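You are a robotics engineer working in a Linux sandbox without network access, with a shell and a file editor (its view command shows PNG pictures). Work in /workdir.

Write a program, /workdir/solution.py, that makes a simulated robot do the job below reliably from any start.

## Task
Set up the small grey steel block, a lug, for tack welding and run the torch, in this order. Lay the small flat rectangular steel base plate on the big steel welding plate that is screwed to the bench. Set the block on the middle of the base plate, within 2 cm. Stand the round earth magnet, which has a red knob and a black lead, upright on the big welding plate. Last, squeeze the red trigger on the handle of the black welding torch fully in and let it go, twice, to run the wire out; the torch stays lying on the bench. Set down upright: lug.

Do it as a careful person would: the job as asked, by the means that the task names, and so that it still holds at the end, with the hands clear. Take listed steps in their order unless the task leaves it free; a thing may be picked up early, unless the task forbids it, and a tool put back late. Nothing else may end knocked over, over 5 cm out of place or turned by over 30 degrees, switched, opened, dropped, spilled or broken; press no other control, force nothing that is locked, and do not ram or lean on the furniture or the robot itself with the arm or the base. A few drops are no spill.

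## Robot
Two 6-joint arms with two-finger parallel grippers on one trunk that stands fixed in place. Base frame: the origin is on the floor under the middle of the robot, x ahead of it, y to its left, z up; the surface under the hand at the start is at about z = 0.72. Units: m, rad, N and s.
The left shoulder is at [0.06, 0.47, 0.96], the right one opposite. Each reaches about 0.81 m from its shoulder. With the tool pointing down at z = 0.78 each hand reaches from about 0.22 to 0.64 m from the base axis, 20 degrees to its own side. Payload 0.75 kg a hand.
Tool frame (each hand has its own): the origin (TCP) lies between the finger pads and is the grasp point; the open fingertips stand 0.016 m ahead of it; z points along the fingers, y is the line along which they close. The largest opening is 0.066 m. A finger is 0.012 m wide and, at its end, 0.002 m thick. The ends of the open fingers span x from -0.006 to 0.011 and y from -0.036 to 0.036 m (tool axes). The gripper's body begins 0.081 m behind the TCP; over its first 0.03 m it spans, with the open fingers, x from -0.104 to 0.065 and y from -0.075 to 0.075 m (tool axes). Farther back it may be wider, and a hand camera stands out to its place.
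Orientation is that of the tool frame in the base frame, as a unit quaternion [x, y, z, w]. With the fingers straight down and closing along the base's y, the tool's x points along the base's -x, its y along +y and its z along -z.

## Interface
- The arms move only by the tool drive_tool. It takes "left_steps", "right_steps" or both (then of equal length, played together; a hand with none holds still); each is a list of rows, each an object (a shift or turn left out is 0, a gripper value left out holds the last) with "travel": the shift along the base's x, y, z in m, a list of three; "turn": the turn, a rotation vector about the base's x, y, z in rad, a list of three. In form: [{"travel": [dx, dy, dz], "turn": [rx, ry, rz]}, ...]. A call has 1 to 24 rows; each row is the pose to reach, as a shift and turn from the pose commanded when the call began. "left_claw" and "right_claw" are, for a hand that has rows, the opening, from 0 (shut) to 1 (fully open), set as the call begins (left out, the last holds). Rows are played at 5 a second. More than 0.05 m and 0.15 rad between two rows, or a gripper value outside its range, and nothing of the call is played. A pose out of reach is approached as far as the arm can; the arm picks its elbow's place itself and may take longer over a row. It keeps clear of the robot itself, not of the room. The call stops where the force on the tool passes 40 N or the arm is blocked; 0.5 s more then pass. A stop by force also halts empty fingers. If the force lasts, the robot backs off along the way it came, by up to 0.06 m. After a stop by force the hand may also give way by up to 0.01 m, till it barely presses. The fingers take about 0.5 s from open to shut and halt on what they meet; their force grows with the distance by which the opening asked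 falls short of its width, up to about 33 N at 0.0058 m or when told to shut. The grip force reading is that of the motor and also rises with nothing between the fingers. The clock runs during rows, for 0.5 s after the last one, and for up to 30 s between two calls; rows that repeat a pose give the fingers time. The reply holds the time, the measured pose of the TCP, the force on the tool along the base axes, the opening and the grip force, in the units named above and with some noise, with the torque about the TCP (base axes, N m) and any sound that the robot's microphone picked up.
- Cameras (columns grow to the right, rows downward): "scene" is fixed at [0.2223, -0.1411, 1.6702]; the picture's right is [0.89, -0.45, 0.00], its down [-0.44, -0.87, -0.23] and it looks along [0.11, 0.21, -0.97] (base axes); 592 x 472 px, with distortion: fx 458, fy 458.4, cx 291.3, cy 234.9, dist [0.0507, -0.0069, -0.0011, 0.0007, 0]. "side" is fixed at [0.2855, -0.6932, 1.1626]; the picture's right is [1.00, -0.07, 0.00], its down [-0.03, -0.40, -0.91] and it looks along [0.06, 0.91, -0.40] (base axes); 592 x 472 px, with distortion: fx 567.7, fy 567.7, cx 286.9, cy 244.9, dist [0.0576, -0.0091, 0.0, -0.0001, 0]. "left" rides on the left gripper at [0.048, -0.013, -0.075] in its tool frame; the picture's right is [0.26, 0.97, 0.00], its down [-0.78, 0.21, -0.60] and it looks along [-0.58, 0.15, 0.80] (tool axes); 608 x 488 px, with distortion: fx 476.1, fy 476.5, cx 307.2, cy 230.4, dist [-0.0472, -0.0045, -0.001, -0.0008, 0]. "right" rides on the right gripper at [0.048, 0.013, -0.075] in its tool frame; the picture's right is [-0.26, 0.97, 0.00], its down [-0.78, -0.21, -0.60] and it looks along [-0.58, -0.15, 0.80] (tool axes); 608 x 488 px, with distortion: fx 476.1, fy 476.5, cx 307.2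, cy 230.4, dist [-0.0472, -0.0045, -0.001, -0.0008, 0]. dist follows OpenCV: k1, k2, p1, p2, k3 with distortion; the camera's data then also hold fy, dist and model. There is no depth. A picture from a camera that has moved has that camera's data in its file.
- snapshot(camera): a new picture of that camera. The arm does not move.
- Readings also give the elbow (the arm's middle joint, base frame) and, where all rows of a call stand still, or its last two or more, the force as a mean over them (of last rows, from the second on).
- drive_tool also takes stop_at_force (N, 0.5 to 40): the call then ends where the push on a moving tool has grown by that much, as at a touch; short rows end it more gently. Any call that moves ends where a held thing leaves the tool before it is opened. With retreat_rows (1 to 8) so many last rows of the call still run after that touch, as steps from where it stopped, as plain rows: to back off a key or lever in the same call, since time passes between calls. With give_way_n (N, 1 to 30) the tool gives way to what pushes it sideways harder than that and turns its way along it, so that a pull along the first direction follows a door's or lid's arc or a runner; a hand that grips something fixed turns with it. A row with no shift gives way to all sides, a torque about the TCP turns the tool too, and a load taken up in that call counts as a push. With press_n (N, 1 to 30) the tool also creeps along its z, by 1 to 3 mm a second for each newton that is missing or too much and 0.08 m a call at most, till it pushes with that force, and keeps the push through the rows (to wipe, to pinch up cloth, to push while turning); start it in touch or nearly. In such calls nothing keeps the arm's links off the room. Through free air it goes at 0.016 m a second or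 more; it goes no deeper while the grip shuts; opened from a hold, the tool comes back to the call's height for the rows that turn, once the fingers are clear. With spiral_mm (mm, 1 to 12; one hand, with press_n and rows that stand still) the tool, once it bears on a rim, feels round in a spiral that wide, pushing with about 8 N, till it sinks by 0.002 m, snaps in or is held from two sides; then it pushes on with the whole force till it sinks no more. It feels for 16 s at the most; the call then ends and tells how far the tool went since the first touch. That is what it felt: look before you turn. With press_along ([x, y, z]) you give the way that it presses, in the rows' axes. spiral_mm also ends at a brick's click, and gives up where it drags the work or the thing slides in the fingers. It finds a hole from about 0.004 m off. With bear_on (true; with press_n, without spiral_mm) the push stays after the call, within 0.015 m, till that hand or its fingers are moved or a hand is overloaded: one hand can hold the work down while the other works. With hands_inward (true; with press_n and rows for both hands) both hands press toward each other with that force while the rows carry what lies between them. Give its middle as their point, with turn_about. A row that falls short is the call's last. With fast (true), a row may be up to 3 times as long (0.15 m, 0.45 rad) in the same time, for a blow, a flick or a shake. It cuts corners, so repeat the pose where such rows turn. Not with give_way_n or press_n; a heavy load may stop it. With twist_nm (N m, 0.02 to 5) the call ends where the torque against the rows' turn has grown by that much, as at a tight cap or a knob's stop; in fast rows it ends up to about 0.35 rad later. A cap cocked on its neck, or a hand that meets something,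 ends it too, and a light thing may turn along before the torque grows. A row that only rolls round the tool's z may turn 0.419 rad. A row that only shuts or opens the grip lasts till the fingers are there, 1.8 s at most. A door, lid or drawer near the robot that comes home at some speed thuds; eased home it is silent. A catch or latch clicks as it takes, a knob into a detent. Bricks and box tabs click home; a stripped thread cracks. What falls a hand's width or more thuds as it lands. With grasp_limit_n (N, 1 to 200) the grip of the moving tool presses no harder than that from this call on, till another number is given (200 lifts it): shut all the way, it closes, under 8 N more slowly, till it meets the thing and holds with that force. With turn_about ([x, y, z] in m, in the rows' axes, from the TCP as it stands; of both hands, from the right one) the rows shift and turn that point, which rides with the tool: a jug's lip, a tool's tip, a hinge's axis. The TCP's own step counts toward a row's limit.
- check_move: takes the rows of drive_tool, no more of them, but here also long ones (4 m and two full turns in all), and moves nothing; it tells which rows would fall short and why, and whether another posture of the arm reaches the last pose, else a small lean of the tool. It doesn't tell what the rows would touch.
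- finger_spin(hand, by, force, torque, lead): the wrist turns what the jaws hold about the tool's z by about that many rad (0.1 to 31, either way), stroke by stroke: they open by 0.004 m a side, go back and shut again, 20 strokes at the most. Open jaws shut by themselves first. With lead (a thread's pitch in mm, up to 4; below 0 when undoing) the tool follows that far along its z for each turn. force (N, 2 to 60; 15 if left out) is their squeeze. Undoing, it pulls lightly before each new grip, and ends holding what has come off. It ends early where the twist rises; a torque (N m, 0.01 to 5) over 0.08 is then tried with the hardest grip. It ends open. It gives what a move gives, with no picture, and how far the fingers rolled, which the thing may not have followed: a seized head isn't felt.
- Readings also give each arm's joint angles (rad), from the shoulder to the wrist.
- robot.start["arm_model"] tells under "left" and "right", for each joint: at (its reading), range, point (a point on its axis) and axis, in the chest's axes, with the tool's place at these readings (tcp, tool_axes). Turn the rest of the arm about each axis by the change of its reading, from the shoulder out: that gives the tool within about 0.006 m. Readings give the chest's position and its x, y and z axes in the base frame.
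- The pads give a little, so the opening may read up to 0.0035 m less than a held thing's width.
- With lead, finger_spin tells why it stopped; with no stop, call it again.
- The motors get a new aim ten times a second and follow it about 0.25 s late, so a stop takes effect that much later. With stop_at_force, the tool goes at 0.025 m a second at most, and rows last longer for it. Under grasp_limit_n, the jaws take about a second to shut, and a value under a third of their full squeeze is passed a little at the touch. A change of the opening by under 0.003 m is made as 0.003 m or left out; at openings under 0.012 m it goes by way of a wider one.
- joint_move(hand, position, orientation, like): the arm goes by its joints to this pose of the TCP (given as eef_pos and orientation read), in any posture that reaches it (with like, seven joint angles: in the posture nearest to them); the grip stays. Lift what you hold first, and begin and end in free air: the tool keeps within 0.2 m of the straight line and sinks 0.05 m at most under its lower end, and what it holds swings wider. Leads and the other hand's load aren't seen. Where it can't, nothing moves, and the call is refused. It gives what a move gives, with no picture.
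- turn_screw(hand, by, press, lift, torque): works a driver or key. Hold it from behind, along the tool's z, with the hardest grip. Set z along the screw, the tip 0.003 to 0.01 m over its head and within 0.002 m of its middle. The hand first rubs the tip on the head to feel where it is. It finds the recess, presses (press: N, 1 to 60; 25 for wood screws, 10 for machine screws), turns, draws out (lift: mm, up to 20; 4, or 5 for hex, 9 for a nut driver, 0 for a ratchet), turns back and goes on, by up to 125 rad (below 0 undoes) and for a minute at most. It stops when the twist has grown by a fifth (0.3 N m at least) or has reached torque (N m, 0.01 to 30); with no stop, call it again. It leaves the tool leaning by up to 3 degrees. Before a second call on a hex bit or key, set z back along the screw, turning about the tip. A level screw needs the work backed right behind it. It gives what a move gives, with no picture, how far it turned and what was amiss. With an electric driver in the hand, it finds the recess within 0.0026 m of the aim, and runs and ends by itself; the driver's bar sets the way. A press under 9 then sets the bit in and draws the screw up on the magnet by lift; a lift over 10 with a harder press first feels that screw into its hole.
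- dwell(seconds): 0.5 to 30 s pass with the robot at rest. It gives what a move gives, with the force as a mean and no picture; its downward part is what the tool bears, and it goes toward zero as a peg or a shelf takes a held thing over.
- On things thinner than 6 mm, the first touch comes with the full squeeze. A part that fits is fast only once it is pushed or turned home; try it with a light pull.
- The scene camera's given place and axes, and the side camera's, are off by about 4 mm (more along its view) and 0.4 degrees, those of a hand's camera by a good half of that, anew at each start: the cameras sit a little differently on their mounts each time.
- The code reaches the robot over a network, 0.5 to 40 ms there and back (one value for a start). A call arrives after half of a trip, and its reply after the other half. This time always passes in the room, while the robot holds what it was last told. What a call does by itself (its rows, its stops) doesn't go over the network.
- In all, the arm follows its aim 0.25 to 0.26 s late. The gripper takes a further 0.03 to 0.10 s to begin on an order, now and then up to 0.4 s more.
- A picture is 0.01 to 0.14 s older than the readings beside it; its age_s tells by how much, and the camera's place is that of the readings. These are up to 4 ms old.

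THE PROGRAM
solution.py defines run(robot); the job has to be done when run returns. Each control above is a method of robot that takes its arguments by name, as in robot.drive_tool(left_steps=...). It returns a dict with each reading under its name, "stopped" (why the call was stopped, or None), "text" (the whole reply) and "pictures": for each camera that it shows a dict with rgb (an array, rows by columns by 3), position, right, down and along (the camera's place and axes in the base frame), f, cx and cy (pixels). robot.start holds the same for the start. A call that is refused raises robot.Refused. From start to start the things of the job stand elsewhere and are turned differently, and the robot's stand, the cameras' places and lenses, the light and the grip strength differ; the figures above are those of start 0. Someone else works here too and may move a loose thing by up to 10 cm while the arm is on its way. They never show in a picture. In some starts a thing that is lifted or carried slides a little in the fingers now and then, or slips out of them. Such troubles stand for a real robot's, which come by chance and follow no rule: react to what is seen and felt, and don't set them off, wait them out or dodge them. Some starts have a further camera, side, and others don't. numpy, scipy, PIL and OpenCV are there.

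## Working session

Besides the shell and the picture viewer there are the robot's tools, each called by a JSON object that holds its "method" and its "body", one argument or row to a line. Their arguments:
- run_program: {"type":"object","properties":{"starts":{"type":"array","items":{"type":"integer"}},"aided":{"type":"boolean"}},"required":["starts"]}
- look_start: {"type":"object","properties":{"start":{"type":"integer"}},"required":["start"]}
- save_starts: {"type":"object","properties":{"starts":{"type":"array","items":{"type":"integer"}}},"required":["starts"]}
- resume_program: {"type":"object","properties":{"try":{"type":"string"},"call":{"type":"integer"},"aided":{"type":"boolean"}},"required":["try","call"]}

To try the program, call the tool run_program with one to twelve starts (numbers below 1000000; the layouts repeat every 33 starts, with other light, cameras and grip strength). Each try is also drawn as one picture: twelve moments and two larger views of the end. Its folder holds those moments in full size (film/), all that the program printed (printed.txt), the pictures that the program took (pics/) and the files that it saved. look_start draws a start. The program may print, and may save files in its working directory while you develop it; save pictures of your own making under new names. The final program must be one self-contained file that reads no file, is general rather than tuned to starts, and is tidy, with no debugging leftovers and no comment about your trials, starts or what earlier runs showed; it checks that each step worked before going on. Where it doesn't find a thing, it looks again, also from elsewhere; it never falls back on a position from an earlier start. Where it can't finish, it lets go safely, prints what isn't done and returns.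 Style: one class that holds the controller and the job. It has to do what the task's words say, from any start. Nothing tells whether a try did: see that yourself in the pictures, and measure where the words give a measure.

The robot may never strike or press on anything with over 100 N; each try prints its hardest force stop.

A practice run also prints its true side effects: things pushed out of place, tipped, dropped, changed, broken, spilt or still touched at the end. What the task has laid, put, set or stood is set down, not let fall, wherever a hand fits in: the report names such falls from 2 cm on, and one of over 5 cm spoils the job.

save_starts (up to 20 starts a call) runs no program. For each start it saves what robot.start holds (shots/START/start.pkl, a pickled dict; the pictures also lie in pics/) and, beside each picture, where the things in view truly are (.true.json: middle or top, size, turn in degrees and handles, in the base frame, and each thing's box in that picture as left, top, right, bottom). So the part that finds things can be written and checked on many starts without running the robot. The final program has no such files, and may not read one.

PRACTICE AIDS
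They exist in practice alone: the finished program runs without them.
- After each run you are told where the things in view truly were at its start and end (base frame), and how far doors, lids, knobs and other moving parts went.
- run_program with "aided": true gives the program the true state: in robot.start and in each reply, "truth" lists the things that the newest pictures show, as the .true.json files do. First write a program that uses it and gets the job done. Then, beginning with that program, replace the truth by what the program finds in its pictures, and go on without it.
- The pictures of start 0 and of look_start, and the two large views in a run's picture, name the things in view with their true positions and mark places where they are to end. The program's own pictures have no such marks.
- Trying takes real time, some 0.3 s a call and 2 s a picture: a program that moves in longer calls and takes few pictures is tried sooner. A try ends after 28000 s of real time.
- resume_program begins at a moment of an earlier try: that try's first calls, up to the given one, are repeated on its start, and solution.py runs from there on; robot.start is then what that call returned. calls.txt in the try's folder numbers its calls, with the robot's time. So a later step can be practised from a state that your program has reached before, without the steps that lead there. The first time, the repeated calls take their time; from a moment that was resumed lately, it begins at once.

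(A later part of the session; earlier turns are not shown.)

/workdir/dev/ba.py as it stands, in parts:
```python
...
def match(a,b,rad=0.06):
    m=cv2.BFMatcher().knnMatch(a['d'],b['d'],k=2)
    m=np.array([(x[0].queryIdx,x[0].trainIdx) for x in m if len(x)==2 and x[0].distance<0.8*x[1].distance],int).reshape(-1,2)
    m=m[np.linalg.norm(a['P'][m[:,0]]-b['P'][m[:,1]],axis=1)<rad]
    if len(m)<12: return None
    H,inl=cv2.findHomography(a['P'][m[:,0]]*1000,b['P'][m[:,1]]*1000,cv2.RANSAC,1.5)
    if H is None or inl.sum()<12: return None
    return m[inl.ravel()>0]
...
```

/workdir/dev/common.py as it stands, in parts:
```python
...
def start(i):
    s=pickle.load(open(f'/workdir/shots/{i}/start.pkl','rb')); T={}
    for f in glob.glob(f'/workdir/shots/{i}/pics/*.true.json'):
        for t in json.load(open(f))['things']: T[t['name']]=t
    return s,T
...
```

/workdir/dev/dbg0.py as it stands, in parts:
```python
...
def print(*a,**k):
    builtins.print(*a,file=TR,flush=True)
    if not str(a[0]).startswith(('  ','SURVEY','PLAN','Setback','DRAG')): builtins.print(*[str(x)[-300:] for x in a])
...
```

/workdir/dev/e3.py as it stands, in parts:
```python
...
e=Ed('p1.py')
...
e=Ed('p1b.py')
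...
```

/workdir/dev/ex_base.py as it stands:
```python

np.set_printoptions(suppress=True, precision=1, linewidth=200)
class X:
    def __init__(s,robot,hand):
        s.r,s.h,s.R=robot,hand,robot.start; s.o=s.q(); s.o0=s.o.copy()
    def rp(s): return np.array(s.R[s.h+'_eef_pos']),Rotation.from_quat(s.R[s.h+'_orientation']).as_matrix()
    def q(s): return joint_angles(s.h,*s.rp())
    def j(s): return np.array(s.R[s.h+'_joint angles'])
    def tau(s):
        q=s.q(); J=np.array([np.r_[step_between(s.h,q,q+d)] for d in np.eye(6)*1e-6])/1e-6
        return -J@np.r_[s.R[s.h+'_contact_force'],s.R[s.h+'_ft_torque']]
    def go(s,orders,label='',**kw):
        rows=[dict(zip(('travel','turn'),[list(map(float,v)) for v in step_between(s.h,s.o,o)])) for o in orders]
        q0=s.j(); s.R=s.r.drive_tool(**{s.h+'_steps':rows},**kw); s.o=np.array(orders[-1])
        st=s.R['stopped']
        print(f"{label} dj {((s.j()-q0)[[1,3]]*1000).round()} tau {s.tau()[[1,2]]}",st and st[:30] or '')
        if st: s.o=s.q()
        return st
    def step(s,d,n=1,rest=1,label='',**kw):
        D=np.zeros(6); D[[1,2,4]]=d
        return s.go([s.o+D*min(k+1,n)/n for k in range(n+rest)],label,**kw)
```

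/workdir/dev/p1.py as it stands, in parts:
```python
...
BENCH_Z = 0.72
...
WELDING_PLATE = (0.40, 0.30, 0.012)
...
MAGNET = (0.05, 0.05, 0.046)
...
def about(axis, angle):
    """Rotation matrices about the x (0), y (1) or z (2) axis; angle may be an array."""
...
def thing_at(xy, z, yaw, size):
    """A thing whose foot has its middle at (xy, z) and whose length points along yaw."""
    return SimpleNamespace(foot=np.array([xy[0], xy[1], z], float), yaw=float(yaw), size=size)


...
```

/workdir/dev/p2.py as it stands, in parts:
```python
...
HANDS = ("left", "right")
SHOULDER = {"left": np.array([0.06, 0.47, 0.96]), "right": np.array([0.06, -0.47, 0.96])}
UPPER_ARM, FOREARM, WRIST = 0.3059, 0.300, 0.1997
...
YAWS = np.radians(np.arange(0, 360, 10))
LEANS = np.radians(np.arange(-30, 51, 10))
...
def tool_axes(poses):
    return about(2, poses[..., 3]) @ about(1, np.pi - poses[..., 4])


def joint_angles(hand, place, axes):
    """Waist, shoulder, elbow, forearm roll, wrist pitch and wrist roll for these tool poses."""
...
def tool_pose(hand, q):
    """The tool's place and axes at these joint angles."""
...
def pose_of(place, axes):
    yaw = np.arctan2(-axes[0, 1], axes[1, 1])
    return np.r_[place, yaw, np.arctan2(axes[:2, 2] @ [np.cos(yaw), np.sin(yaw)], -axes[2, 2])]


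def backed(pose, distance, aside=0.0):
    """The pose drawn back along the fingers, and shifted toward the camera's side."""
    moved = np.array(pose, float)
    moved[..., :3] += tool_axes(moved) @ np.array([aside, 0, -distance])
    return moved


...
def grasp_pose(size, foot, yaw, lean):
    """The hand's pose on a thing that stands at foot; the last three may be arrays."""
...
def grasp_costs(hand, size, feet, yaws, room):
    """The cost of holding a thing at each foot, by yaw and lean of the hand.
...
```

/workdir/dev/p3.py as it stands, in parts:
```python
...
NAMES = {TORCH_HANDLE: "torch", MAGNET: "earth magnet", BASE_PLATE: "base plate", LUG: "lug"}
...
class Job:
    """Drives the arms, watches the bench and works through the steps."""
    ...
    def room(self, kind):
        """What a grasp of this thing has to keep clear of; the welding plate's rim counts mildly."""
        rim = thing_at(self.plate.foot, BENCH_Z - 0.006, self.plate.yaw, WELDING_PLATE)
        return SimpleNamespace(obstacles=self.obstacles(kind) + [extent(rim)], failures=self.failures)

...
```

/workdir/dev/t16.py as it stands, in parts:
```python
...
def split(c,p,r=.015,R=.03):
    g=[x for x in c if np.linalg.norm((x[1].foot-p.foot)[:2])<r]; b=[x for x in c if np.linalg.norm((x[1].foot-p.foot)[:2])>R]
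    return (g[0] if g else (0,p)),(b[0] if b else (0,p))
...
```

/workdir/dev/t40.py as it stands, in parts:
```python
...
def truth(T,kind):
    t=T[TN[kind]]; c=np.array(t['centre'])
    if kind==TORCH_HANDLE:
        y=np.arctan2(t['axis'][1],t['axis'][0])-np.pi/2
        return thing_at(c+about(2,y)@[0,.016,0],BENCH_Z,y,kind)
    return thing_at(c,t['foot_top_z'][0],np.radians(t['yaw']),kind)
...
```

{"method": "resume_program", "body": {
  "try": "016_start15",
  "call": 102
}}

```text
start 15: the program ran to its end; ended at 282 s after 24 calls; force stops 1, the hardest at 40 N; side effects: earth magnet is still touched; picture: runs/018_start15/film.png
truly, at the start (base frame, m): steel base plate middle [0.262, 0.166, 0.724], turned 80.0 degrees; welding plate top [0.55, 0.29, 0.732], turned -90.0 degrees; steel lug middle [0.353, 0.365, 0.735], turned -87.0 degrees; steel base plate top top [0.262, 0.166, 0.728], turned 80.0 degrees; earth magnet middle [0.558, -0.035, 0.743], turned 30.0 degrees; torch trigger middle [0.444, -0.156, 0.735], slid to -0.0 (shut 0.0, open 0.005); welding torch middle [0.435, -0.136, 0.735], turned -90.0 degrees; pliers middle [0.552, 0.527, 0.728], turned 5.0 degrees; bench grinder start button middle [0.572, -0.199, 0.765], slid to -0.0 (shut 0.0, open 0.005); earth lead middle [0.554, -0.214, 0.733]; drive wheel middle [0.65, -0.115, 0.85], turned to 0.0 degrees (shut 0.0, open 360.0); bench grinder stop button middle [0.572, -0.243, 0.765], slid to -0.0 (shut 0.0, open 0.005); wire brush middle [0.535, 0.615, 0.74], turned 0.0 degrees
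truly, at the end (base frame, m): steel base plate middle [0.481, 0.363, 0.736], turned 81.0 degrees; welding plate top [0.55, 0.29, 0.732], turned -90.0 degrees; steel lug middle [0.482, 0.367, 0.755], turned -89.0 degrees; steel base plate top top [0.481, 0.363, 0.74], turned 81.0 degrees; earth magnet middle [0.558, -0.038, 0.748], turned 30.0 degrees; torch trigger middle [0.444, -0.156, 0.735], slid to -0.0 (shut 0.0, open 0.005); drive wheel middle [0.65, -0.115, 0.85], turned to 0.0 degrees (shut 0.0, open 360.0); bench grinder start button middle [0.572, -0.199, 0.765], slid to -0.0 (shut 0.0, open 0.005); welding torch middle [0.435, -0.136, 0.735], turned -90.0 degrees; earth lead middle [0.554, -0.215, 0.734]; bench grinder stop button middle [0.572, -0.243, 0.765], slid to -0.0 (shut 0.0, open 0.005); quench pot middle [0.785, -0.025, 0.773], turned -90.0 degrees; angle iron offcut middle [0.775, 0.2, 0.735], turned -96.0 degrees
truly, parts that move: torch trigger slides from 0 (shut) to 5 (open) mm: -0 at the start, -0 to -0 on the way, -0 at the end; bench grinder start button slides from 0 (shut) to 5 (open) mm: -0 at the start, -0 to -0 on the way, -0 at the end; drive wheel turns from 0 (shut) to 360 (open) degrees: 0 at the start, 0 to 0 on the way, 0 at the end; bench grinder stop button slides from 0 (shut) to 5 (open) mm: -0 at the start, -0 to -0 on the way, -0 at the end
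[ 0.8  1.1  0.   0.9  0.7  0.3 -0.9] [-0.8 -0.2  0.7 -0.7  0.3  0.9]
open dj [0. 0.] tau [0.6 0.9] 
      F [3.4, -2.9, 0.0] z 0.7561 0.0661
sh up dj [0. 0.] tau [0.4 0.9] 
      F [4.6, -2.9, -0.5] z 0.7555 0.0661
sh up dj [0. 2.] tau [-1.6  0.8] 
      F [7.9, -7.6, -5.5] z 0.7554 0.0661
sh up dj [ 0. -2.] tau [-3.7  0.3] 
      F [12.3, -10.2, -9.6] z 0.7552 0.0661
sh up dj [-12.   0.] tau [-4.7 -0.3] 
      F [12.0, -10.8, -11.1] z 0.7628 0.0661
sh up dj [-12.   0.] tau [-5.1 -1.9] 
      F [5.8, -4.4, -9.0] z 0.7725 0.0661
sh down dj [-2.  0.] tau [-3.  -1.3] 
      F [2.2, -1.9, -4.8] z 0.7737 0.0661
sh down dj [0. 0.] tau [ 0.1 -0.2] 
      F [-1.6, 1.4, 0.5] z 0.7735 0.0661
sh down dj [0. 0.] tau [2.7 0.1] 
      F [-8.1, 6.1, 6.2] z 0.7734 0.0661
sh down dj [9. 0.] tau [4.  2.7] 
      F [2.9, -1.9, 5.2] z 0.7676 0.0661
sh down dj [19.  0.] tau [ 2.3 -1.3] 
      F [-14.7, 10.3, 8.0] z 0.7548 0.0661
shut dj [0. 0.] tau [3.2 1.1] 
      F [-3.1, 3.5, 5.8] z 0.7546 0.0311
sh up dj [0. 0.] tau [-0.5 -1.7] 
      F [-9.5, 5.3, 1.8] z 0.7546 0.0311
sh up dj [ 0. -2.] tau [-3.2 -1.5] 
      F [1.0, -1.5, -5.4] z 0.7547 0.0311
sh up dj [0. 0.] tau [-6.3 -2.9] 
      F [2.4, -2.4, -10.4] z 0.7546 0.0311
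sh up dj [-2. -2.] tau [-6.9 -1.2] 
      F [15.8, -11.1, -14.9] z 0.7555 0.0311
sh up dj [0. 0.] tau [-10.3  -5.1] 
      F [3.6, -2.8, -16.3] z 0.756 0.0311
sh up dj [ 0. -3.] tau [-12.6  -5.9] 
      F [5.8, -6.0, -20.6] z 0.7568 0.0311
sh up dj [ 0. -4.] tau [-14.7  -6.5] 
      F [8.8, -8.7, -24.8] z 0.7593 0.0311
sh up dj [-1.  0.] tau [-0.   0.2] stopped in row 2 (left hand): 
      F [1.2, -1.4, -0.5] z 0.7607 0.0311
sh up dj [0. 0.] tau [-3.4 -2.9] 
      F [-6.4, 3.8, -3.2] z 0.7594 0.0311
```

```bash
cd /workdir/dev; cat > ex3.py <<'E'
def run(robot):
    x=X(robot,'right' if robot.start['right_width']<0.05 else 'left')
    def st(d,label,**k):
        x.step(d,label=label,**k); print('      z',x.R[x.h+'_eef_pos'][2])
    for k in range(9): st((-0.015,-0.002,0),'sh up')
    for k in range(6): st((0.015,0.002,0),'sh down')
E
cat p1.py p1b.py p2.py ex_base.py ex3.py > ../solution.py
```

```text
(no output)
```

{"method": "resume_program", "body": {
  "try": "016_start15",
  "call": 220
}}

```text
start 15: the program ran to its end; ended at 706 s after 15 calls; force stops 3, the hardest at 40 N; side effects: earth magnet is still touched; earth magnet does not stay where it was left; picture: runs/019_start15/film.png
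truly, at the start (base frame, m): steel base plate middle [0.262, 0.166, 0.724], turned 80.0 degrees; welding plate top [0.55, 0.29, 0.732], turned -90.0 degrees; steel lug middle [0.353, 0.365, 0.735], turned -87.0 degrees; steel base plate top top [0.262, 0.166, 0.728], turned 80.0 degrees; earth magnet middle [0.558, -0.035, 0.743], turned 30.0 degrees; torch trigger middle [0.444, -0.156, 0.735], slid to -0.0 (shut 0.0, open 0.005); welding torch middle [0.435, -0.136, 0.735], turned -90.0 degrees; pliers middle [0.552, 0.527, 0.728], turned 5.0 degrees; bench grinder start button middle [0.572, -0.199, 0.765], slid to -0.0 (shut 0.0, open 0.005); earth lead middle [0.554, -0.214, 0.733]; drive wheel middle [0.65, -0.115, 0.85], turned to 0.0 degrees (shut 0.0, open 360.0); bench grinder stop button middle [0.572, -0.243, 0.765], slid to -0.0 (shut 0.0, open 0.005); wire brush middle [0.535, 0.615, 0.74], turned 0.0 degrees
truly, at the end (base frame, m): steel base plate middle [0.481, 0.363, 0.736], turned 81.0 degrees; welding plate top [0.55, 0.29, 0.732], turned -90.0 degrees; steel lug middle [0.482, 0.367, 0.755], turned -89.0 degrees; steel base plate top top [0.481, 0.363, 0.74], turned 81.0 degrees; earth magnet middle [0.574, -0.036, 0.77], turned 31.0 degrees; torch trigger middle [0.444, -0.156, 0.735], slid to -0.0 (shut 0.0, open 0.005); drive wheel middle [0.65, -0.115, 0.85], turned to 0.0 degrees (shut 0.0, open 360.0); bench grinder start button middle [0.572, -0.199, 0.765], slid to -0.0 (shut 0.0, open 0.005); welding torch middle [0.435, -0.136, 0.735], turned -90.0 degrees; earth lead middle [0.56, -0.214, 0.742]; bench grinder stop button middle [0.572, -0.243, 0.765], slid to -0.0 (shut 0.0, open 0.005); quench pot middle [0.785, -0.025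, 0.773], turned -90.0 degrees; angle iron offcut middle [0.775, 0.2, 0.735], turned -96.0 degrees
truly, parts that move: torch trigger slides from 0 (shut) to 5 (open) mm: -0 at the start, -0 to -0 on the way, -0 at the end; bench grinder start button slides from 0 (shut) to 5 (open) mm: -0 at the start, -0 to -0 on the way, -0 at the end; drive wheel turns from 0 (shut) to 360 (open) degrees: 0 at the start, 0 to 0 on the way, 0 at the end; bench grinder stop button slides from 0 (shut) to 5 (open) mm: -0 at the start, -0 to -0 on the way, -0 at the end; bench scale tare button slides from 0 (shut) to 2 (open) mm: -0 at the start, -0 to -0 on the way, -0 at the end
sh up dj [ 0. -2.] tau [0.8 1.6] 
      z 0.7648
sh up dj [0. 0.] tau [-3.5 -3.7] 
      z 0.765
sh up dj [0. 0.] tau [-4.1 -0.5] 
      z 0.7657
sh up dj [-2. -4.] tau [-7.1 -3.7] 
      z 0.7659
sh up dj [-14.  -5.] tau [-6.5 -3. ] 
      z 0.7768
sh up dj [-12.  -2.] tau [-7.4 -3.8] 
      z 0.7859
sh up dj [-16.  -1.] tau [-6.9 -3.9] 
      z 0.7964
sh up dj [-16.  -2.] tau [-7.3 -3.6] 
      z 0.8082
sh up dj [-12.  -2.] tau [-6.9 -3.2] 
      z 0.8172
sh down dj [ 0. -3.] tau [-5.7 -4.5] 
      z 0.8183
sh down dj [0. 2.] tau [-2.3  1.1] 
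      z 0.8182
sh down dj [ 0. 10.] tau [-1.6 -1.6] 
      z 0.8154
sh down dj [9. 0.] tau [-0.5 -3.2] 
      z 0.8087
sh down dj [10.  0.] tau [ 0.9 -0.3] 
      z 0.8016
sh down dj [14.  0.] tau [1.7 1.2] 
      z 0.792
```

```bash
cd /workdir/dev; cat > t42.py <<'E'
"""lifts: reach, stickiness and error of the first lift"""
import re,glob,sys
exec(''.join(open('/workdir/dev/'+f).read() for f in ('p1.py','p1b.py','p2.py')))
for f in sorted(glob.glob('/workdir/runs/01[1246]*/trace.txt')):
    L=open(f).read().split('\n'); st={'l':[],'r':[]}; out=[]
    for i,l in enumerate(L):
        m=re.match(r'  #(\d+) t([\d.]+) (\w) to \(([^)]*)\) (\S+) (\S+) err \[([^]]*)\] \[([^]]*)\] F\[([^]]*)\] w(\S+) (.*)',l)
        if not m: continue
        h='left' if m[3]=='l' else 'right'; g=np.r_[np.array(eval(m[4]))/1000,np.radians([float(m[5]),float(m[6])])]; e=np.array(m[7].split(),float)
        if m[11].strip().isdigit(): st[m[3]].append(int(m[11]))
        if 'fingers 0.0' in L[i-1]:
            w=backed(g,WRIST); rw=np.linalg.norm(w[:2]-SHOULDER[h][:2]); rt=np.linalg.norm(g[:2]-SHOULDER[h][:2])
            if rw>0.5: out.append(f"{m[3]} w{float(m[10]):.0f} r{rw:.3f}/{rt:.3f} dz{e[2]:.0f} s{m[11]}")
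    print(f.split('/')[3],{k:(int(np.median(v[len(v)//2:])) if v else None) for k,v in st.items()},' | '.join(out))
E
python t42.py
cat > t43.py <<'E'
"""per layout: least wrist reach at which each hand can take the magnet / plate / lug"""
from t40 import *
for i in range(33):
    s,T=start(i); J=Job(SimpleNamespace(start=s)); y=np.radians(T['welding plate']['yaw']); J.plate=thing_at(np.array(T['welding plate']['top'])+about(2,y)@[.01,.01,0],BENCH_Z,y,WELDING_PLATE)
    for k in NAMES: J.things[k]=truth(T,k)
    t=J.things[MAGNET]; out=f'{i:2d} mag {t.foot[:2].round(3)}'
    for h in HANDS:
        c=grasp_costs(h,MAGNET,t.foot,YAWS,J.room(MAGNET))[0]; P=grasp_pose(MAGNET,t.foot.reshape(1,1,3),YAWS[:,None],LEANS)
        rw=np.linalg.norm(backed(P,WRIST)[...,:2]-SHOULDER[h][:2],axis=-1); rw[~np.isfinite(c)]=9; k=np.unravel_index(c.argmin(),c.shape)
        out+=f' | {h[0]} tcp {np.linalg.norm(t.foot[:2]-SHOULDER[h][:2]):.3f} minw {rw.min():.3f} best {c.min():.1f} w {rw[k]:.3f}' if np.isfinite(c.min()) else ' | '+h[0]+' -'
    print(out)
E
python t43.py
```

```text
011_start13 {'l': None, 'r': None} l w60 r0.543/0.567 dz-10 s[20.3  5.2] | l w31 r0.559/0.682 dz-17 s[16.9  7.2]
011_start16 {'l': None, 'r': None} r w31 r0.543/0.661 dz-34 s[16.   6.6] | r w32 r0.571/0.677 dz-33 s[16.   6.7] | r w31 r0.573/0.699 dz-30 s[16.   9.5] | r w32 r0.562/0.698 dz-27 s[16.   8.3] | r w31 r0.568/0.705 dz-26 s[16.   8.3] | r w32 r0.570/0.707 dz-29 s[16.  10.4]
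011_start17 {'l': None, 'r': None} l w60 r0.509/0.510 dz-12 s[16.   7.2]
011_start2 {'l': None, 'r': None} l w20 r0.533/0.533 dz-4 s[23.3  3.3] | l w20 r0.531/0.550 dz-0 s[25.6  5.3] | l w20 r0.536/0.554 dz0 s[25.6  4.3] | r w31 r0.573/0.689 dz-27 s[16.   6.5] | r w31 r0.559/0.676 dz-26 s[16.   6.5] | l w31 r0.549/0.617 dz-6 s[25.6  4.6]
011_start21 {'l': None, 'r': None} l w31 r0.543/0.637 dz-18 s[16.7  7.9] | l w31 r0.544/0.637 dz-18 s[16.7  5.8] | l w31 r0.527/0.595 dz-28 s[16.7  6.8] | l w31 r0.528/0.596 dz-29 s[16.7  7. ] | l w31 r0.516/0.583 dz-30 s[16.6  7.5]
011_start3 {'l': None, 'r': None} l w60 r0.509/0.509 dz-12 s[17.3  9.8]
012_start0 {'l': None, 'r': None} r w31 r0.510/0.624 dz-19 s[16.  8.]
012_start16 {'l': None, 'r': None} r w28 r0.544/0.663 dz-38 s[15.5  6.5] | r w31 r0.535/0.649 dz-32 s[16.8  6.5] | l w31 r0.535/0.635 dz-18 s[15.4  7.7]
012_start2 {'l': None, 'r': None} l w60 r0.553/0.574 dz-17 s[20.   6.5] | l w40 r0.503/0.538 dz-5 s[21.2  5.8] | r w30 r0.551/0.691 dz-24 s[16.   6.5] | r w30 r0.554/0.693 dz-19 s[16.7  4.9] | r w30 r0.554/0.693 dz-20 s[17.3  4.9] | r w31 r0.551/0.690 dz-22 s[17.4  4.9] | r w30 r0.554/0.693 dz-13 s[18.8  5. ] | r w32 r0.550/0.690 dz-175 s[18.7  5. ] | r w30 r0.545/0.686 dz-154 s[18.7  5. ]
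012_start21 {'l': None, 'r': None} l w31 r0.544/0.638 dz-17 s[18.9  3.3] | l w31 r0.506/0.581 dz0 s[22.5  7.5]
012_start3 {'l': None, 'r': None} l w31 r0.538/0.659 dz-21 s[22.5  8. ]
012_start6 {'l': None, 'r': None} l w60 r0.502/0.501 dz-12 s[16.  10.3] | l w29 r0.565/0.710 dz-23 s[15.7  5.8] | l w31 r0.569/0.706 dz-22 s[16.4  5. ] | l w28 r0.566/0.711 dz-21 s[16.8  4.6] | l w29 r0.565/0.711 dz-24 s[16.8  4.6] | l w29 r0.562/0.709 dz-28 s[16.7  4.6] | l w31 r0.564/0.710 dz-20 s[17.5  6.2] | l w0 r0.563/0.708 dz-10 s[18.   2.8] | l w29 r0.554/0.700 dz-15 s[19.1  2.6]
014_start0 {'l': None, 'r': None} r w30 r0.538/0.631 dz-18 s[25.6  4.2]
014_start15 {'l': None, 'r': None} l w31 r0.567/0.713 dz-18 s[19.7  6.4] | l w0 r0.568/0.714 dz-7 s[25.6  9.5] | r w31 r0.556/0.660 dz-18 s[16.   7.1] | r w31 r0.518/0.642 dz-10 s[17.2  2.8] | l w32 r0.504/0.534 dz-5 s[25.6  8.9]
014_start2 {'l': None, 'r': None} l w20 r0.529/0.532 dz-17 s[16.2 10.4] | l w20 r0.524/0.550 dz-4 s[21.7 10. ] | r w31 r0.551/0.690 dz-18 s[16.   6.5] | l w31 r0.515/0.581 dz-6 s[21.7 10. ]
014_start30 {'l': None, 'r': None} r w31 r0.537/0.670 dz-18 s[16.   6.5]
014_start6 {'l': None, 'r': None} l w29 r0.575/0.714 dz-15 s[20.5  2.6]
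016_start0 {'l': 50, 'r': 44} r w31 r0.534/0.626 dz-13 s44
016_start11 {'l': 47, 'r': 47} l w60 r0.509/0.539 dz-4 s45 | r w31 r0.551/0.679 dz-7 s47
016_start12 {'l': 44, 'r': 47} 
016_start15 {'l': 55, 'r': 44} l w31 r0.561/0.708 dz-24 s55 | l w32 r0.562/0.709 dz-24 s55 | l w32 r0.568/0.715 dz-23 s55 | r w32 r0.558/0.663 dz-9 s44 | l w31 r0.502/0.532 dz4 s55 | l w32 r0.506/0.541 dz4 s55
016_start21 {'l': 48, 'r': 46} l w31 r0.543/0.636 dz-8 s48
016_start28 {'l': 44, 'r': 48} r w39 r0.506/0.623 dz-3 s45
 0 mag [ 0.577 -0.094] | l - | r tcp 0.639 minw 0.568 best 7.3 w 0.568
 1 mag [ 0.548 -0.007] | l tcp 0.682 minw 0.535 best 3.2 w 0.536 | r tcp 0.673 minw 0.535 best 3.0 w 0.549
 2 mag [ 0.639 -0.097] | l - | r tcp 0.689 minw 0.550 best 4.2 w 0.550
 3 mag [0.567 0.048] | l tcp 0.660 minw 0.518 best 2.0 w 0.533 | r -
 4 mag [ 0.591 -0.057] | l - | r tcp 0.673 minw 0.529 best 3.0 w 0.546
 5 mag [0.54  0.036] | l tcp 0.647 minw 0.503 best 1.5 w 0.516 | r tcp 0.697 minw 0.552 best 4.8 w 0.552
 6 mag [ 0.578 -0.012] | l tcp 0.708 minw 0.559 best 5.2 w 0.559 | r tcp 0.691 minw 0.551 best 4.3 w 0.551
 7 mag [ 0.566 -0.137] | l - | r tcp 0.606 minw 0.485 best 2.0 w 0.505
 8 mag [ 0.575 -0.146] | l - | r tcp 0.608 minw 0.505 best 2.9 w 0.528
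 9 mag [ 0.585 -0.096] | l - | r tcp 0.645 minw 0.498 best 1.5 w 0.532
10 mag [ 0.562 -0.016] | l tcp 0.699 minw 0.551 best 4.3 w 0.553 | r tcp 0.677 minw 0.538 best 3.3 w 0.538
11 mag [ 0.585 -0.049] | l - | r tcp 0.673 minw 0.530 best 3.0 w 0.548
12 mag [ 0.483 -0.552] | l - | r tcp 0.431 minw 0.290 best 0.0 w 0.435
13 mag [0.553 0.005] | l tcp 0.678 minw 0.533 best 2.8 w 0.540 | r tcp 0.685 minw 0.537 best 3.9 w 0.557
14 mag [ 0.6   -0.049] | l - | r tcp 0.685 minw 0.554 best 4.8 w 0.554
15 mag [ 0.558 -0.035] | l tcp 0.709 minw 0.562 best 5.5 w 0.562 | r tcp 0.661 minw 0.536 best 4.2 w 0.536
16 mag [ 0.624 -0.145] | l - | r tcp 0.651 minw 0.509 best 1.8 w 0.533
17 mag [ 0.526 -0.107] | l - | r tcp 0.591 minw 0.447 best 0.6 w 0.496
18 mag [ 0.591 -0.1  ] | l - | r tcp 0.647 minw 0.500 best 1.9 w 0.534
19 mag [ 0.536 -0.07 ] | l - | r tcp 0.622 minw 0.480 best 0.8 w 0.524
20 mag [ 0.64  -0.105] | l - | r tcp 0.685 minw 0.546 best 3.7 w 0.546
21 mag [0.55  0.046] | l tcp 0.648 minw 0.505 best 1.5 w 0.519 | r tcp 0.712 minw 0.566 best 6.5 w 0.566
22 mag [ 0.578 -0.137] | l - | r tcp 0.616 minw 0.537 best 3.3 w 0.537
23 mag [ 0.6   -0.129] | l - | r tcp 0.639 minw 0.500 best 2.0 w 0.515
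24 mag [ 0.567 -0.02 ] | l tcp 0.705 minw 0.557 best 5.0 w 0.557 | r tcp 0.678 minw 0.538 best 3.4 w 0.538
25 mag [ 0.598 -0.062] | l - | r tcp 0.675 minw 0.531 best 3.1 w 0.549
26 mag [ 0.603 -0.089] | l - | r tcp 0.663 minw 0.517 best 2.7 w 0.528
27 mag [ 0.598 -0.103] | l - | r tcp 0.651 minw 0.515 best 2.3 w 0.515
28 mag [ 0.431 -0.443] | l - | r tcp 0.372 minw 0.283 best 0.0 w 0.376
29 mag [0.587 0.02 ] | l tcp 0.693 minw 0.551 best 3.9 w 0.551 | r -
30 mag [ 0.596 -0.078] | l - | r tcp 0.664 minw 0.518 best 2.5 w 0.542
31 mag [ 0.581 -0.1  ] | l - | r tcp 0.639 minw 0.493 best 1.8 w 0.526
32 mag [ 0.581 -0.082] | l - | r tcp 0.650 minw 0.505 best 1.8 w 0.528
```

```bash
cd /workdir/dev; for r in 014_start15 014_start6 014_start2 014_start30 016_start11 016_start21; do echo == $r; grep -A7 -E "fingers 0.0 w (29|30|31|32)" ../runs/$r/trace.txt | grep -v -E "SURVEY|sight|^--" | sed -E 's/ t[0-9.]+//; s/ +/ /g' | cut -c1-125 | head -16; done
```

```text
== 014_start15
 #111 fingers 0.0 w 31.1 grip 20.9 at (554.3,-43.7,761.1) -30.2 50.0 None
 #112 l to (554.3,-43.7,779.1) -30.2 50.0 err [ -2.4 2.9 -18. ] [ 0.2 -1. ] F[ 18. -22. -10.] w31.1 [19.7 6.4]
 #114 l to (511.0,-18.7,803.1) -30.2 50.0 err [ 26.3 -16.2 -39.1] [ 0. -1.4] F[ 1. 1. -0.] w31.1 [19.7 6.4]
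Setback: the left hand stopped in row 24 (left hand): the force on the tool passed its limit at 40 N (the readings are from a
 #116 l to (554.3,-43.7,776.1) -30.2 50.0 err [-2.1 2.5 -9.5] [ 0. -1.2] F[ 4. -8. 3.] w31.1 [19.7 6.4]
 #117 l to (554.3,-43.7,769.1) -30.2 50.0 err [1.1 0.7 0.1] [0.1 0.3] F[-1. -0. 3.] w31.1 touch
 #118 l to (554.3,-43.7,764.1) -30.2 50.0 err [ 0.3 -0.2 -0.2] [-0.1 0.3] F[ 6. -6. 2.] w31.1 touch
 #119 l to (554.3,-43.7,759.1) -30.2 50.0 err [1.4 0.1 2.6] [0.1 0.7] F[ 2. -4. 2.] w31.1 touch
 #207 fingers 0.0 w 31.1 grip 21.1 at (555.6,-43.8,763.4) -30.2 50.0 None
 #208 l to (555.6,-43.8,781.4) -30.2 50.0 err [ 2.3 -0.3 -7. ] [0.2 0.5] F[ 5. -5. -1.] w0.0 [25.6 9.5]
Setback: the left hand stopped in row 7 (left hand): the held thing left the tool; the commanded pose is now the measured one
 #209 l to (557.9,-44.1,776.4) -30.0 50.6 err [-1.4 0.1 -3.7] [-0. -0.6] F[ 7. -10. 4.] w0.0 touch
 #210 fingers 1.0 w 65.8 grip 0.0 at (557.2,-43.0,772.8) -29.8 50.3 None
 #215 l to (517.1,-20.0,811.1) -29.8 50.3 err [-2.4 1.3 -9.5] [-0.3 -1.1] F[ 6. -8. 1.] w65.8 [25.6 9.5]
 #219 l to (0.0,210.0,970.0) -103.1 0.0 err [ 6.5 -5.3 27.5] [0.7 2.2] F[ -2. -14. 2.] w65.8 [25.6 9.5]
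 #239 fingers 0.0 w 31.1 grip 21.6 at (553.9,-32.8,761.6) -0.3 49.6 None
== 014_start6
 #112 fingers 0.0 w 29.2 grip 32.8 at (587.3,-11.2,774.1) -19.7 50.5 None
 #114 l to (587.3,-11.2,792.1) -19.7 50.5 err [ -1.9 1.8 -14.8] [ 0.2 -0.9] F[ 3. -4. -4.] w29.0 [20.5 2.6]
 #122 l to (502.7,19.6,816.1) -19.7 50.5 err [2.6 0.4 4.9] [0.1 0.1] F[ 10. -11. -6.] w28.6 [20.5 2.6]
 #124 l to (457.7,112.0,803.6) 0.0 50.0 err [ 2. -4.9 17.8] [-0.1 1.6] F[ 9. -13. -10.] w28.6 [20.5 2.6]
 #125 l to (457.7,112.0,799.6) 0.0 50.0 err [-1.2 1.5 1.2] [0.1 0.2] F[-0. -3. 2.] w28.6 [20.5 2.6]
 #126 l to (457.7,112.0,781.6) 0.0 50.0 err [ 3.8 0.9 11.9] [0.3 1.2] F[-10. 12. 15.] w27.8 touch
 #127 l to (457.7,112.0,776.6) 0.0 50.0 err [ 5.2 -0.4 16.8] [0.2 1.6] F[-9. 12. 20.] w27.8 touch
 #128 l to (457.7,112.0,771.6) -0.0 50.0 err [ 7. -2.3 21.7] [0.1 2.1] F[-10. 14. 22.] w27.7 touch
== 014_start2
 #134 fingers 0.0 w 30.6 grip 25.6 at (646.2,-106.2,760.5) 9.6 50.4 None
 #135 r to (646.2,-106.2,778.5) 9.6 50.4 err [ -3.7 -2.9 -17.8] [-0.2 -1.3] F[18. 15. -8.] w30.6 [16. 6.5]
 #140 r to (597.0,-114.9,825.5) 9.6 50.4 err [ 2.2 1.3 -2.7] [ 0.2 -0.2] F[12. 9. -7.] w30.6 [16. 6.5]
 #143 r to (369.5,9.8,791.6) 20.0 50.0 err [ 7.2 -4.9 12.6] [-0.4 1.1] F[ 10. 15. -14.] w30.6 [16. 6.5]
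 #144 r to (369.5,9.8,787.6) 20.0 50.0 err [1.6 1.9 9.7] [-0.1 0.7] F[ -2. -16. 4.] w30.6 [16. 6.5]
 #145 r to (369.5,9.8,787.6) 20.0 50.0 err [-0.1 1.1 2. ] [-0.1 0.3] F[3. 1. 3.] w30.6 [16. 6.5]
 #146 r to (369.5,9.8,769.6) 20.0 50.0 err [-1.1 -0.7 -1.4] [ 0.1 -0.2] F[ -4. -13. 6.] w30.6 touch
 #147 r to (369.5,9.8,764.6) 20.0 50.0 err [-0.9 -0.2 1.1] [ 0.2 -0. ] F[ -3. -10. 7.] w30.6 touch
 #169 fingers 0.0 w 31.3 grip 25.7 at (398.5,-1.6,762.1) -39.6 20.0 None
 #170 l to (398.5,-1.6,780.1) -39.6 20.0 err [ 2.1 -1.7 -6. ] [-0.2 0. ] F[ 8. -12. -10.] w31.3 [21.7 10. ]
 #172 l to (398.5,-1.6,804.1) -39.6 20.0 err [-1.5 3.2 -4.2] [ 0.2 -0.8] F[ 4. -8. -2.] w31.3 [21.7 10. ]
 #176 l to (551.6,171.0,803.1) 320.0 20.0 err [-10.2 -6.8 -4.4] [-0.9 -0.9] F[ 12. -10. -3.] w31.3 [21.7 10. ]
 #177 l to (551.6,171.0,799.1) 320.0 20.0 err [ 4.4 -2.9 6.6] [-0.1 1. ] F[-5. -0. 1.] w31.3 [21.7 10. ]
 #178 l to (551.6,171.0,799.1) 320.0 20.0 err [-1.5 1.5 -0.9] [-0.1 -0.2] F[-7. -0. -1.] w31.3 [21.7 10. ]
 #180 l to (551.6,171.0,781.1) 320.0 20.0 err [0.2 0.4 2. ] [-0.1 0.4] F[-3. -1. 1.] w31.3 touch
 #181 l to (551.6,171.0,776.1) -40.0 20.0 err [0.7 0.2 2.9] [0.1 0.6] F[ 3. -4. 3.] w31.3 touch
== 014_start30
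 #103 fingers 0.0 w 31.0 grip 33.3 at (602.0,-76.6,760.4) 10.0 49.8 None
 #104 r to (602.0,-76.6,778.4) 10.0 49.8 err [ -1.1 -2.3 -18. ] [-0.1 -1. ] F[14. 15. -8.] w31.0 [16. 6.5]
 #106 r to (602.0,-76.6,802.4) 10.0 49.8 err [-1.6 -0.4 -8.2] [ 0.3 -0.8] F[ 13. 12. -10.] w31.0 [16. 6.5]
 #107 r to (602.0,-76.6,802.4) 10.0 49.8 err [-1. -0.1 -2.7] [-0.3 -0.4] F[ 9. 11. -9.] w31.0 [16. 6.5]
 #109 r to (512.7,47.9,803.6) 30.0 50.0 err [ 7.5 1.1 18.8] [0.2 1.3] F[-0. -3. 1.] w31.0 [16. 6.5]
 #110 r to (512.7,47.9,799.6) 30.0 50.0 err [-0.5 0.1 4.4] [-0.2 0.4] F[2. 2. 3.] w31.0 [16. 6.5]
 #112 r to (512.7,47.9,781.6) 30.0 50.0 err [-1.9 -1.1 -2.2] [ 0. -0.3] F[2. 3. 2.] w31.0 touch
 #113 r to (512.7,47.9,776.6) 30.0 50.0 err [-1.5 0.3 -2. ] [ 0.2 -0.2] F[-1. -3. 3.] w31.0 touch
== 016_start11
 #212 fingers 0.0 w 31.0 grip 32.5 at (586.9,-41.2,760.7) 9.9 50.1 None
 #214 r to (586.9,-41.2,784.7) 9.9 50.1 err [-0.4 -1.3 -7. ] [ 0. -0.5] F[ 6. 5. -1.] w31.0 47
 #216 r to (586.9,-41.2,802.7) 9.9 50.1 err [-0.5 -0.3 -3.8] [ 0. -0.4] F[ 7. 6. -3.] w31.0 47
 #218 r to (502.6,57.9,804.6) 30.0 50.0 err [ 5.9 -3.2 0. ] [-0.2 -0.4] F[ 4. 4. -2.] w31.4 47
 #219 r to (502.6,57.9,800.6) 30.0 50.0 err [-0.1 -0.6 0.2] [0.4 0. ] F[-2. -9. 0.] w31.4 47
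 #221 r to (502.6,57.9,782.6) 30.0 50.0 err [-0.4 0.7 1.3] [-0.1 0.1] F[4. 2. 1.] w31.4 touch
 #222 r to (502.6,57.9,777.6) 30.0 50.0 err [0.3 0.1 2.8] [-0.3 0.3] F[3. 2. 1.] w31.4 touch
 #223 r to (502.6,57.9,772.6) 30.0 50.0 err [-1.8 0.8 4.4] [-0.2 0.4] F[3. 1. 1.] w31.4 touch
== 016_start21
 #93 fingers 0.0 w 31.2 grip 28.4 at (542.4,55.2,757.7) 119.5 -30.1 None
 #95 l to (542.4,55.2,781.7) 119.5 -30.1 err [ 0.8 0.4 -7.7] [0.2 1. ] F[ 2. -1. -1.] w31.2 48
 #97 l to (542.4,55.2,799.7) 119.5 -30.1 err [ 1.2 -2.7 1.8] [-0.2 -0.5] F[ 4. -5. -1.] w31.2 48
 #100 l to (544.4,167.7,800.5) 110.0 -30.0 err [-1.6 -1. 6. ] [-0.1 -0.9] F[ 5. -3. -2.] w31.2 48
 #101 l to (544.4,167.7,796.5) 110.0 -30.0 err [ 0.5 0.3 -0.2] [ 0.2 -0.2] F[ 5. -1. 2.] w31.2 48
 #103 l to (544.4,167.7,778.5) 110.0 -30.0 err [-1.5 0.3 1. ] [-0.2 0.2] F[1. 1. 2.] w31.2 touch
 #104 l to (544.4,167.7,773.5) 110.0 -30.0 err [ 0.1 -0.4 1.9] [-0.3 0.1] F[-0. 0. 2.] w31.2 touch
 #105 l to (544.4,167.7,768.5) 110.0 -30.0 err [2.4 0.6 4.1] [-0.1 -0.4] F[-2. 1. -1.] w31.2 touch
```

```bash
cd /workdir/dev; for r in 012_start16 012_start2 012_start6; do echo == $r; grep -A4 -E "fingers 0.0 w (28|29|30|31|32)" ../runs/$r/trace.txt | grep -v -E "SURVEY|sight|^--" | sed -E 's/ t[0-9.]+//; s/ +/ /g' | cut -c1-125 | head -12; done; ls ../runs
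```

```text
== 012_start16
 #68 fingers 0.0 w 28.5 grip 20.3 at (626.2,-124.4,768.6) 10.3 40.8 None
 #70 r to (626.2,-124.4,813.6) 10.3 40.8 err [-15.5 0.5 -38.1] [-0.5 -3.6] F[-4. -4. -7.] w28.1 [15.5 6.5]
 #71 r to (626.2,-124.4,813.6) 10.3 40.8 err [-1.9 2.5 -7.9] [-0.4 -1.2] F[-10. -3. -8.] w28.1 [15.5 6.5]
 #72 r to (626.2,-124.4,813.6) 10.3 40.8 err [ -2.4 -2.1 -13.9] [ 0.5 -0.7] F[ 17. 19. -15.] w28.1 [15.5 6.5]
 #73 r to (369.2,9.9,793.2) 10.0 40.0 err [ 247.4 -131.2 3.2] [ 0.4 -0.1] F[-11. -7. -0.] w28.1 [15.5 6.5]
 #102 fingers 0.0 w 31.2 grip 20.0 at (591.5,-98.1,764.5) 10.0 40.1 None
 #104 r to (591.5,-98.1,809.5) 10.0 40.1 err [-11.3 -2.8 -32.2] [-0.6 -2.9] F[ 0. -2. -7.] w31.2 [16.8 6.5]
 #105 r to (591.5,-98.1,809.5) 10.0 40.1 err [ 1. 0. -6.] [ 0.2 -0.4] F[ -1. -1. -11.] w31.2 [16.8 6.5]
 #107 r to (339.2,-20.1,793.2) 10.0 40.0 err [ 8. -3.1 17. ] [-0.5 2. ] F[ 9. 15. -12.] w31.2 [16.8 6.5]
 #108 r to (339.2,-20.1,785.2) 10.0 40.0 err [ 1.2 -0.8 5. ] [-0.3 0.5] F[ -2. -11. 4.] w31.2 [16.8 6.5]
 #131 fingers 0.0 w 31.5 grip 20.1 at (376.6,-80.0,761.3) -59.7 29.9 None
 #133 l to (376.6,-80.0,806.3) -59.7 29.9 err [ -1.8 4.4 -18.5] [-0.4 -1.6] F[ 0. -2. -7.] w31.2 [15.4 7.7]
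== 012_start2
 #102 fingers 0.0 w 29.9 grip 25.6 at (649.0,-107.8,762.1) 10.0 50.3 None
 #103 r to (649.0,-107.8,792.1) 10.0 50.3 err [ -4.8 -4.7 -24. ] [ 0.2 -1.9] F[ 13. 11. -11.] w29.9 [16. 6.5]
 #104 r to (649.0,-107.8,792.1) 10.0 50.3 err [ 1.4 2.2 -0.8] [-0.5 -0.1] F[-7. -6. -8.] w29.9 [16. 6.5]
 #105 r to (368.1,9.3,807.9) 20.0 50.0 err [ 276. -113.6 -21.2] [-10.4 -0.2] F[-15. -12. 2.] w29.9 [16. 6.5]
Setback: the right hand stopped in row 5 (right hand): the force on the tool passed its limit at 40 N (the readings are from 
 #138 fingers 0.0 w 29.9 grip 26.5 at (649.0,-105.2,763.7) 9.8 50.1 None
 #139 r to (649.0,-105.2,793.7) 9.8 50.1 err [ -4.8 -3.4 -19. ] [-0. -1.4] F[ 19. 14. -13.] w29.9 [16.7 4.9]
 #140 r to (649.0,-105.2,793.7) 9.8 50.1 err [ 1.6 2.2 -0.4] [-0. -0.1] F[ 6. 6. -10.] w29.9 [16.7 4.9]
 #141 r to (398.1,39.3,807.9) 20.0 50.0 err [ 234.8 -130.8 -24. ] [-9.7 -1. ] F[-15. -14. 2.] w29.9 [16.7 4.9]
Setback: the right hand stopped in row 9 (right hand): the force on the tool passed its limit at 40 N (the readings are from 
 #174 fingers 0.0 w 29.9 grip 26.1 at (651.3,-108.4,760.8) 9.9 49.9 None
 #175 r to (651.3,-108.4,790.8) 9.9 49.9 err [ -3.9 -3.4 -20.5] [ 0.2 -1.7] F[ 14. 12. -10.] w29.9 [17.3 4.9]
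== 012_start6
 #60 fingers 0.0 w 28.7 grip 33.3 at (571.6,-22.8,762.6) -59.7 49.9 None
 #61 l to (571.6,-22.8,792.6) -59.7 49.9 err [ -4.1 3.4 -22.6] [-0.3 -1.9] F[ 14. -12. -11.] w28.7 [15.7 5.8]
 #62 l to (571.6,-22.8,792.6) -59.7 49.9 err [ 1.7 -0.1 -5.1] [ 0.2 -0.1] F[ 7. -5. -10.] w28.7 [15.7 5.8]
 #63 l to (457.8,114.0,804.9) 280.0 50.0 err [ 115. -136.3 -16.8] [20. -0.1] F[-19. 16. 1.] w28.7 [15.7 5.8]
Setback: the left hand stopped in row 5 (left hand): the force on the tool passed its limit at 40 N (the readings are from af
 #123 fingers 0.0 w 31.0 grip 33.0 at (580.2,-8.0,760.7) -20.0 49.5 None
 #124 l to (580.2,-8.0,790.7) -20.0 49.5 err [ -2.1 3.7 -22.5] [ 0.2 -1.5] F[ 17. -20. -13.] w31.0 [16.4 5. ]
 #125 l to (580.2,-8.0,790.7) -20.0 49.5 err [-0.1 -0.5 -3. ] [-0.1 -0.2] F[ 16. -17. -12.] w31.0 [16.4 5. ]
 #126 l to (486.1,112.2,804.9) 0.0 50.0 err [ 92.9 -121. -17.4] [-20.1 -0.9] F[-2. 3. 0.] w31.0 [16.4 5. ]
Setback: the left hand stopped in row 5 (left hand): the force on the tool passed its limit at 40 N (the readings are from af
 #156 fingers 0.0 w 28.2 grip 33.0 at (569.1,-27.0,763.7) -60.4 50.2 None
 #157 l to (569.1,-27.0,793.7) -60.4 50.2 err [ -4.3 1.9 -21.1] [-0.1 -1.8] F[ 19. -15. -11.] w28.2 [16.8 4.6]
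003_start0
004_start0
005_start1
006_start2
006_start28
006_start30
006_start7
007_start12
007_start16
007_start2
007_start22
007_start30
007_start8
008_start16
009_start8
010_start8
011_start13
011_start16
011_start17
011_start2
011_start21
011_start3
012_start0
012_start16
012_start2
012_start21
012_start3
012_start6
013_start2
014_start0
014_start15
014_start2
014_start30
014_start6
015_start2
016_start0
016_start11
016_start12
016_start15
016_start21
016_start28
017_start15
018_start15
019_start15
```

```bash
cd /workdir/dev; cat > ex3.py <<'E'
def run(robot):
    x=X(robot,'left'); h='left'
    for k in range(6):
        p=pose_of(*tool_pose(h,x.o)); d=SHOULDER[h]-p[:3]; d[2]=0; d/=np.linalg.norm(d)
        P=p+np.linspace(0,1,9)[1:,None]*np.r_[d*0.015,0,0]
        Q=joint_angles(h,P[:,:3],tool_axes(P))
        if k==0 or st: 
            lead=np.array([0,-0.03,0.006,0,0,0]); Q=Q+lead; 
        x.go(list(Q)+[Q[-1]],'slide'); st=x.R['stopped']
        print('    F',x.R['left_contact_force'],x.R['left_eef_pos'],'e',round(x.q()[2],2))
        if k==0: pass
    for k in range(7): x.step((-0.015,0,0),label='sh up')
E
cat p1.py p1b.py p2.py ex_base.py ex3.py > ../solution.py
```

```text
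(no output)
```

{"method": "resume_program", "body": {
  "try": "016_start15",
  "call": 102
}}

```text
start 15: the program ran to its end; ended at 281 s after 13 calls; force stops 0; side effects: earth magnet is still touched; picture: runs/020_start15/film.png
truly, at the start (base frame, m): steel base plate middle [0.262, 0.166, 0.724], turned 80.0 degrees; welding plate top [0.55, 0.29, 0.732], turned -90.0 degrees; steel lug middle [0.353, 0.365, 0.735], turned -87.0 degrees; steel base plate top top [0.262, 0.166, 0.728], turned 80.0 degrees; earth magnet middle [0.558, -0.035, 0.743], turned 30.0 degrees; torch trigger middle [0.444, -0.156, 0.735], slid to -0.0 (shut 0.0, open 0.005); welding torch middle [0.435, -0.136, 0.735], turned -90.0 degrees; pliers middle [0.552, 0.527, 0.728], turned 5.0 degrees; bench grinder start button middle [0.572, -0.199, 0.765], slid to -0.0 (shut 0.0, open 0.005); earth lead middle [0.554, -0.214, 0.733]; drive wheel middle [0.65, -0.115, 0.85], turned to 0.0 degrees (shut 0.0, open 360.0); bench grinder stop button middle [0.572, -0.243, 0.765], slid to -0.0 (shut 0.0, open 0.005); wire brush middle [0.535, 0.615, 0.74], turned 0.0 degrees
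truly, at the end (base frame, m): steel base plate middle [0.481, 0.363, 0.736], turned 81.0 degrees; welding plate top [0.55, 0.29, 0.732], turned -90.0 degrees; steel lug middle [0.482, 0.367, 0.755], turned -89.0 degrees; steel base plate top top [0.481, 0.363, 0.74], turned 81.0 degrees; earth magnet middle [0.509, 0.016, 0.782], turned 23.0 degrees; torch trigger middle [0.444, -0.156, 0.735], slid to -0.0 (shut 0.0, open 0.005); drive wheel middle [0.65, -0.115, 0.85], turned to 0.0 degrees (shut 0.0, open 360.0); welding torch middle [0.435, -0.136, 0.735], turned -90.0 degrees; bench grinder start button middle [0.572, -0.199, 0.765], slid to -0.0 (shut 0.0, open 0.005); earth lead middle [0.536, -0.205, 0.749]; bench grinder stop button middle [0.572, -0.243, 0.765], slid to -0.0 (shut 0.0, open 0.005); quench pot middle [0.785, -0.025, 0.773], turned -90.0 degrees; angle iron offcut middle [0.775, 0.2, 0.735], turned -96.0 degrees
truly, parts that move: torch trigger slides from 0 (shut) to 5 (open) mm: -0 at the start, -0 to -0 on the way, -0 at the end; bench grinder start button slides from 0 (shut) to 5 (open) mm: -0 at the start, -0 to -0 on the way, -0 at the end; drive wheel turns from 0 (shut) to 360 (open) degrees: 0 at the start, 0 to 0 on the way, 0 at the end; bench grinder stop button slides from 0 (shut) to 5 (open) mm: -0 at the start, -0 to -0 on the way, -0 at the end
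slide dj [-57. 118.] tau [-1.6  2.8] 
    F [17.4, -14.4, -8.6] [0.5355, -0.0348, 0.7567] e 0.84
slide dj [-54. 117.] tau [-2.6  2.3] 
    F [15.4, -13.6, -9.8] [0.5242, -0.0242, 0.7569] e 0.95
slide dj [-47. 102.] tau [-3.3  2. ] 
    F [13.7, -13.4, -10.7] [0.5134, -0.0142, 0.7571] e 1.05
slide dj [-44.  94.] tau [-3.7  1.7] 
    F [13.1, -11.8, -11.4] [0.5025, -0.0033, 0.7574] e 1.15
slide dj [-40.  89.] tau [-4.1  1.5] 
    F [11.2, -12.9, -12.0] [0.4923, 0.0075, 0.7579] e 1.24
slide dj [-35.  78.] tau [-3.6  2.2] 
    F [11.1, -14.5, -11.6] [0.4824, 0.0181, 0.758] e 1.32
sh up dj [-4.  7.] tau [-5.6  0.7] 
sh up dj [-12.   0.] tau [-4.4  0.1] 
sh up dj [-7.  0.] tau [-8.3 -1.1] 
sh up dj [-12.   2.] tau [-7.5 -0.6] 
sh up dj [-16.   0.] tau [-7.1 -0.1] 
sh up dj [-14.   0.] tau [-7.5 -0.8] 
sh up dj [-15.   0.] tau [-7.3 -1.3]
```

```bash
cd /workdir/dev; cat > t44.py <<'E'
"""loaded and empty short free moves: ordered dz against error"""
import re,glob,sys
exec(''.join(open('/workdir/dev/'+f).read() for f in ('p1.py','p1b.py','p2.py')))
for f in sorted(glob.glob(f'/workdir/runs/{sys.argv[1]}*/trace.txt')):
    prev={}; out=[]; E=[]
    for l in open(f):
        m=re.match(r'  #(\d+) t([\d.]+) (\w) to \(([^)]*)\) (\S+) (\S+) err \[([^]]*)\] \[([^]]*)\] F\[([^]]*)\] w(\S+) (.*)',l)
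        if not m: continue
        h='left' if m[3]=='l' else 'right'; g=np.r_[np.array(eval(m[4]))/1000,np.radians([float(m[5]),float(m[6])])]; e=np.array(m[7].split(),float)
        q=joint_angles(h,g[:3],tool_axes(g)); p=prev.get(h); prev[h]=(g,e)
        if p is None or 'touch' in m[11]: continue
        d=g[:3]*1000-(p[0][:3]*1000+p[1])
        if np.linalg.norm(g[:3]-p[0][:3])<.012 and abs(d[2])>2.5:
            (out if float(m[10])<64 else E).append(f"{m[3]}{q[2]:.1f} {d[2]:+.0f}>{e[2]:+.0f}")
    print(f.split('/')[3],'LOAD',' | '.join(out)); print('     EMPTY',' | '.join(E))
E
python t44.py 016
```

```text
016_start0 LOAD l1.4 -9>+0 | l1.4 +3>+2 | r0.7 +6>+6 | r0.7 -6>-14
     EMPTY r0.9 -3>+1 | l1.1 -4>-1 | l1.1 -5>+0 | l1.2 -3>-1 | r1.5 -11>+0
016_start11 LOAD l1.2 -6>-1 | l1.3 +3>+3 | r0.9 -4>+0
     EMPTY l1.6 -12>-1 | l1.0 +19>+8 | l0.9 +9>+8 | r0.9 -3>+1
016_start12 LOAD r0.9 +8>+7 | r0.9 -7>-2 | r1.2 +11>+2
     EMPTY r1.5 -8>+1 | r1.7 -4>-0
016_start15 LOAD l1.3 +5>+5 | l1.3 -5>-4 | l1.3 -10>-6 | l1.3 +6>+6 | l1.3 -6>-7 | l1.4 -11>-6 | l1.4 +6>+4 | l1.4 -4>+1
     EMPTY l0.9 -5>-5 | l0.9 +5>+5 | l0.9 -5>+0 | l0.8 +4>+4 | l0.8 -4>-2 | l0.8 +3>-1 | l0.9 -4>-1 | l0.8 -3>-2 | l1.2 -3>-0 | l1.2 -10>-1 | l1.2 -4>+0
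016_start21 LOAD l1.5 +4>+3 | l1.2 -10>-0
     EMPTY l1.4 -4>-2 | l0.9 -4>+0 | r1.4 -13>-0
016_start28 LOAD r1.0 +6>+2 | r1.3 -14>-2 | r1.2 +7>+1
     EMPTY r1.7 -10>+0 | r1.8 -4>-0
```

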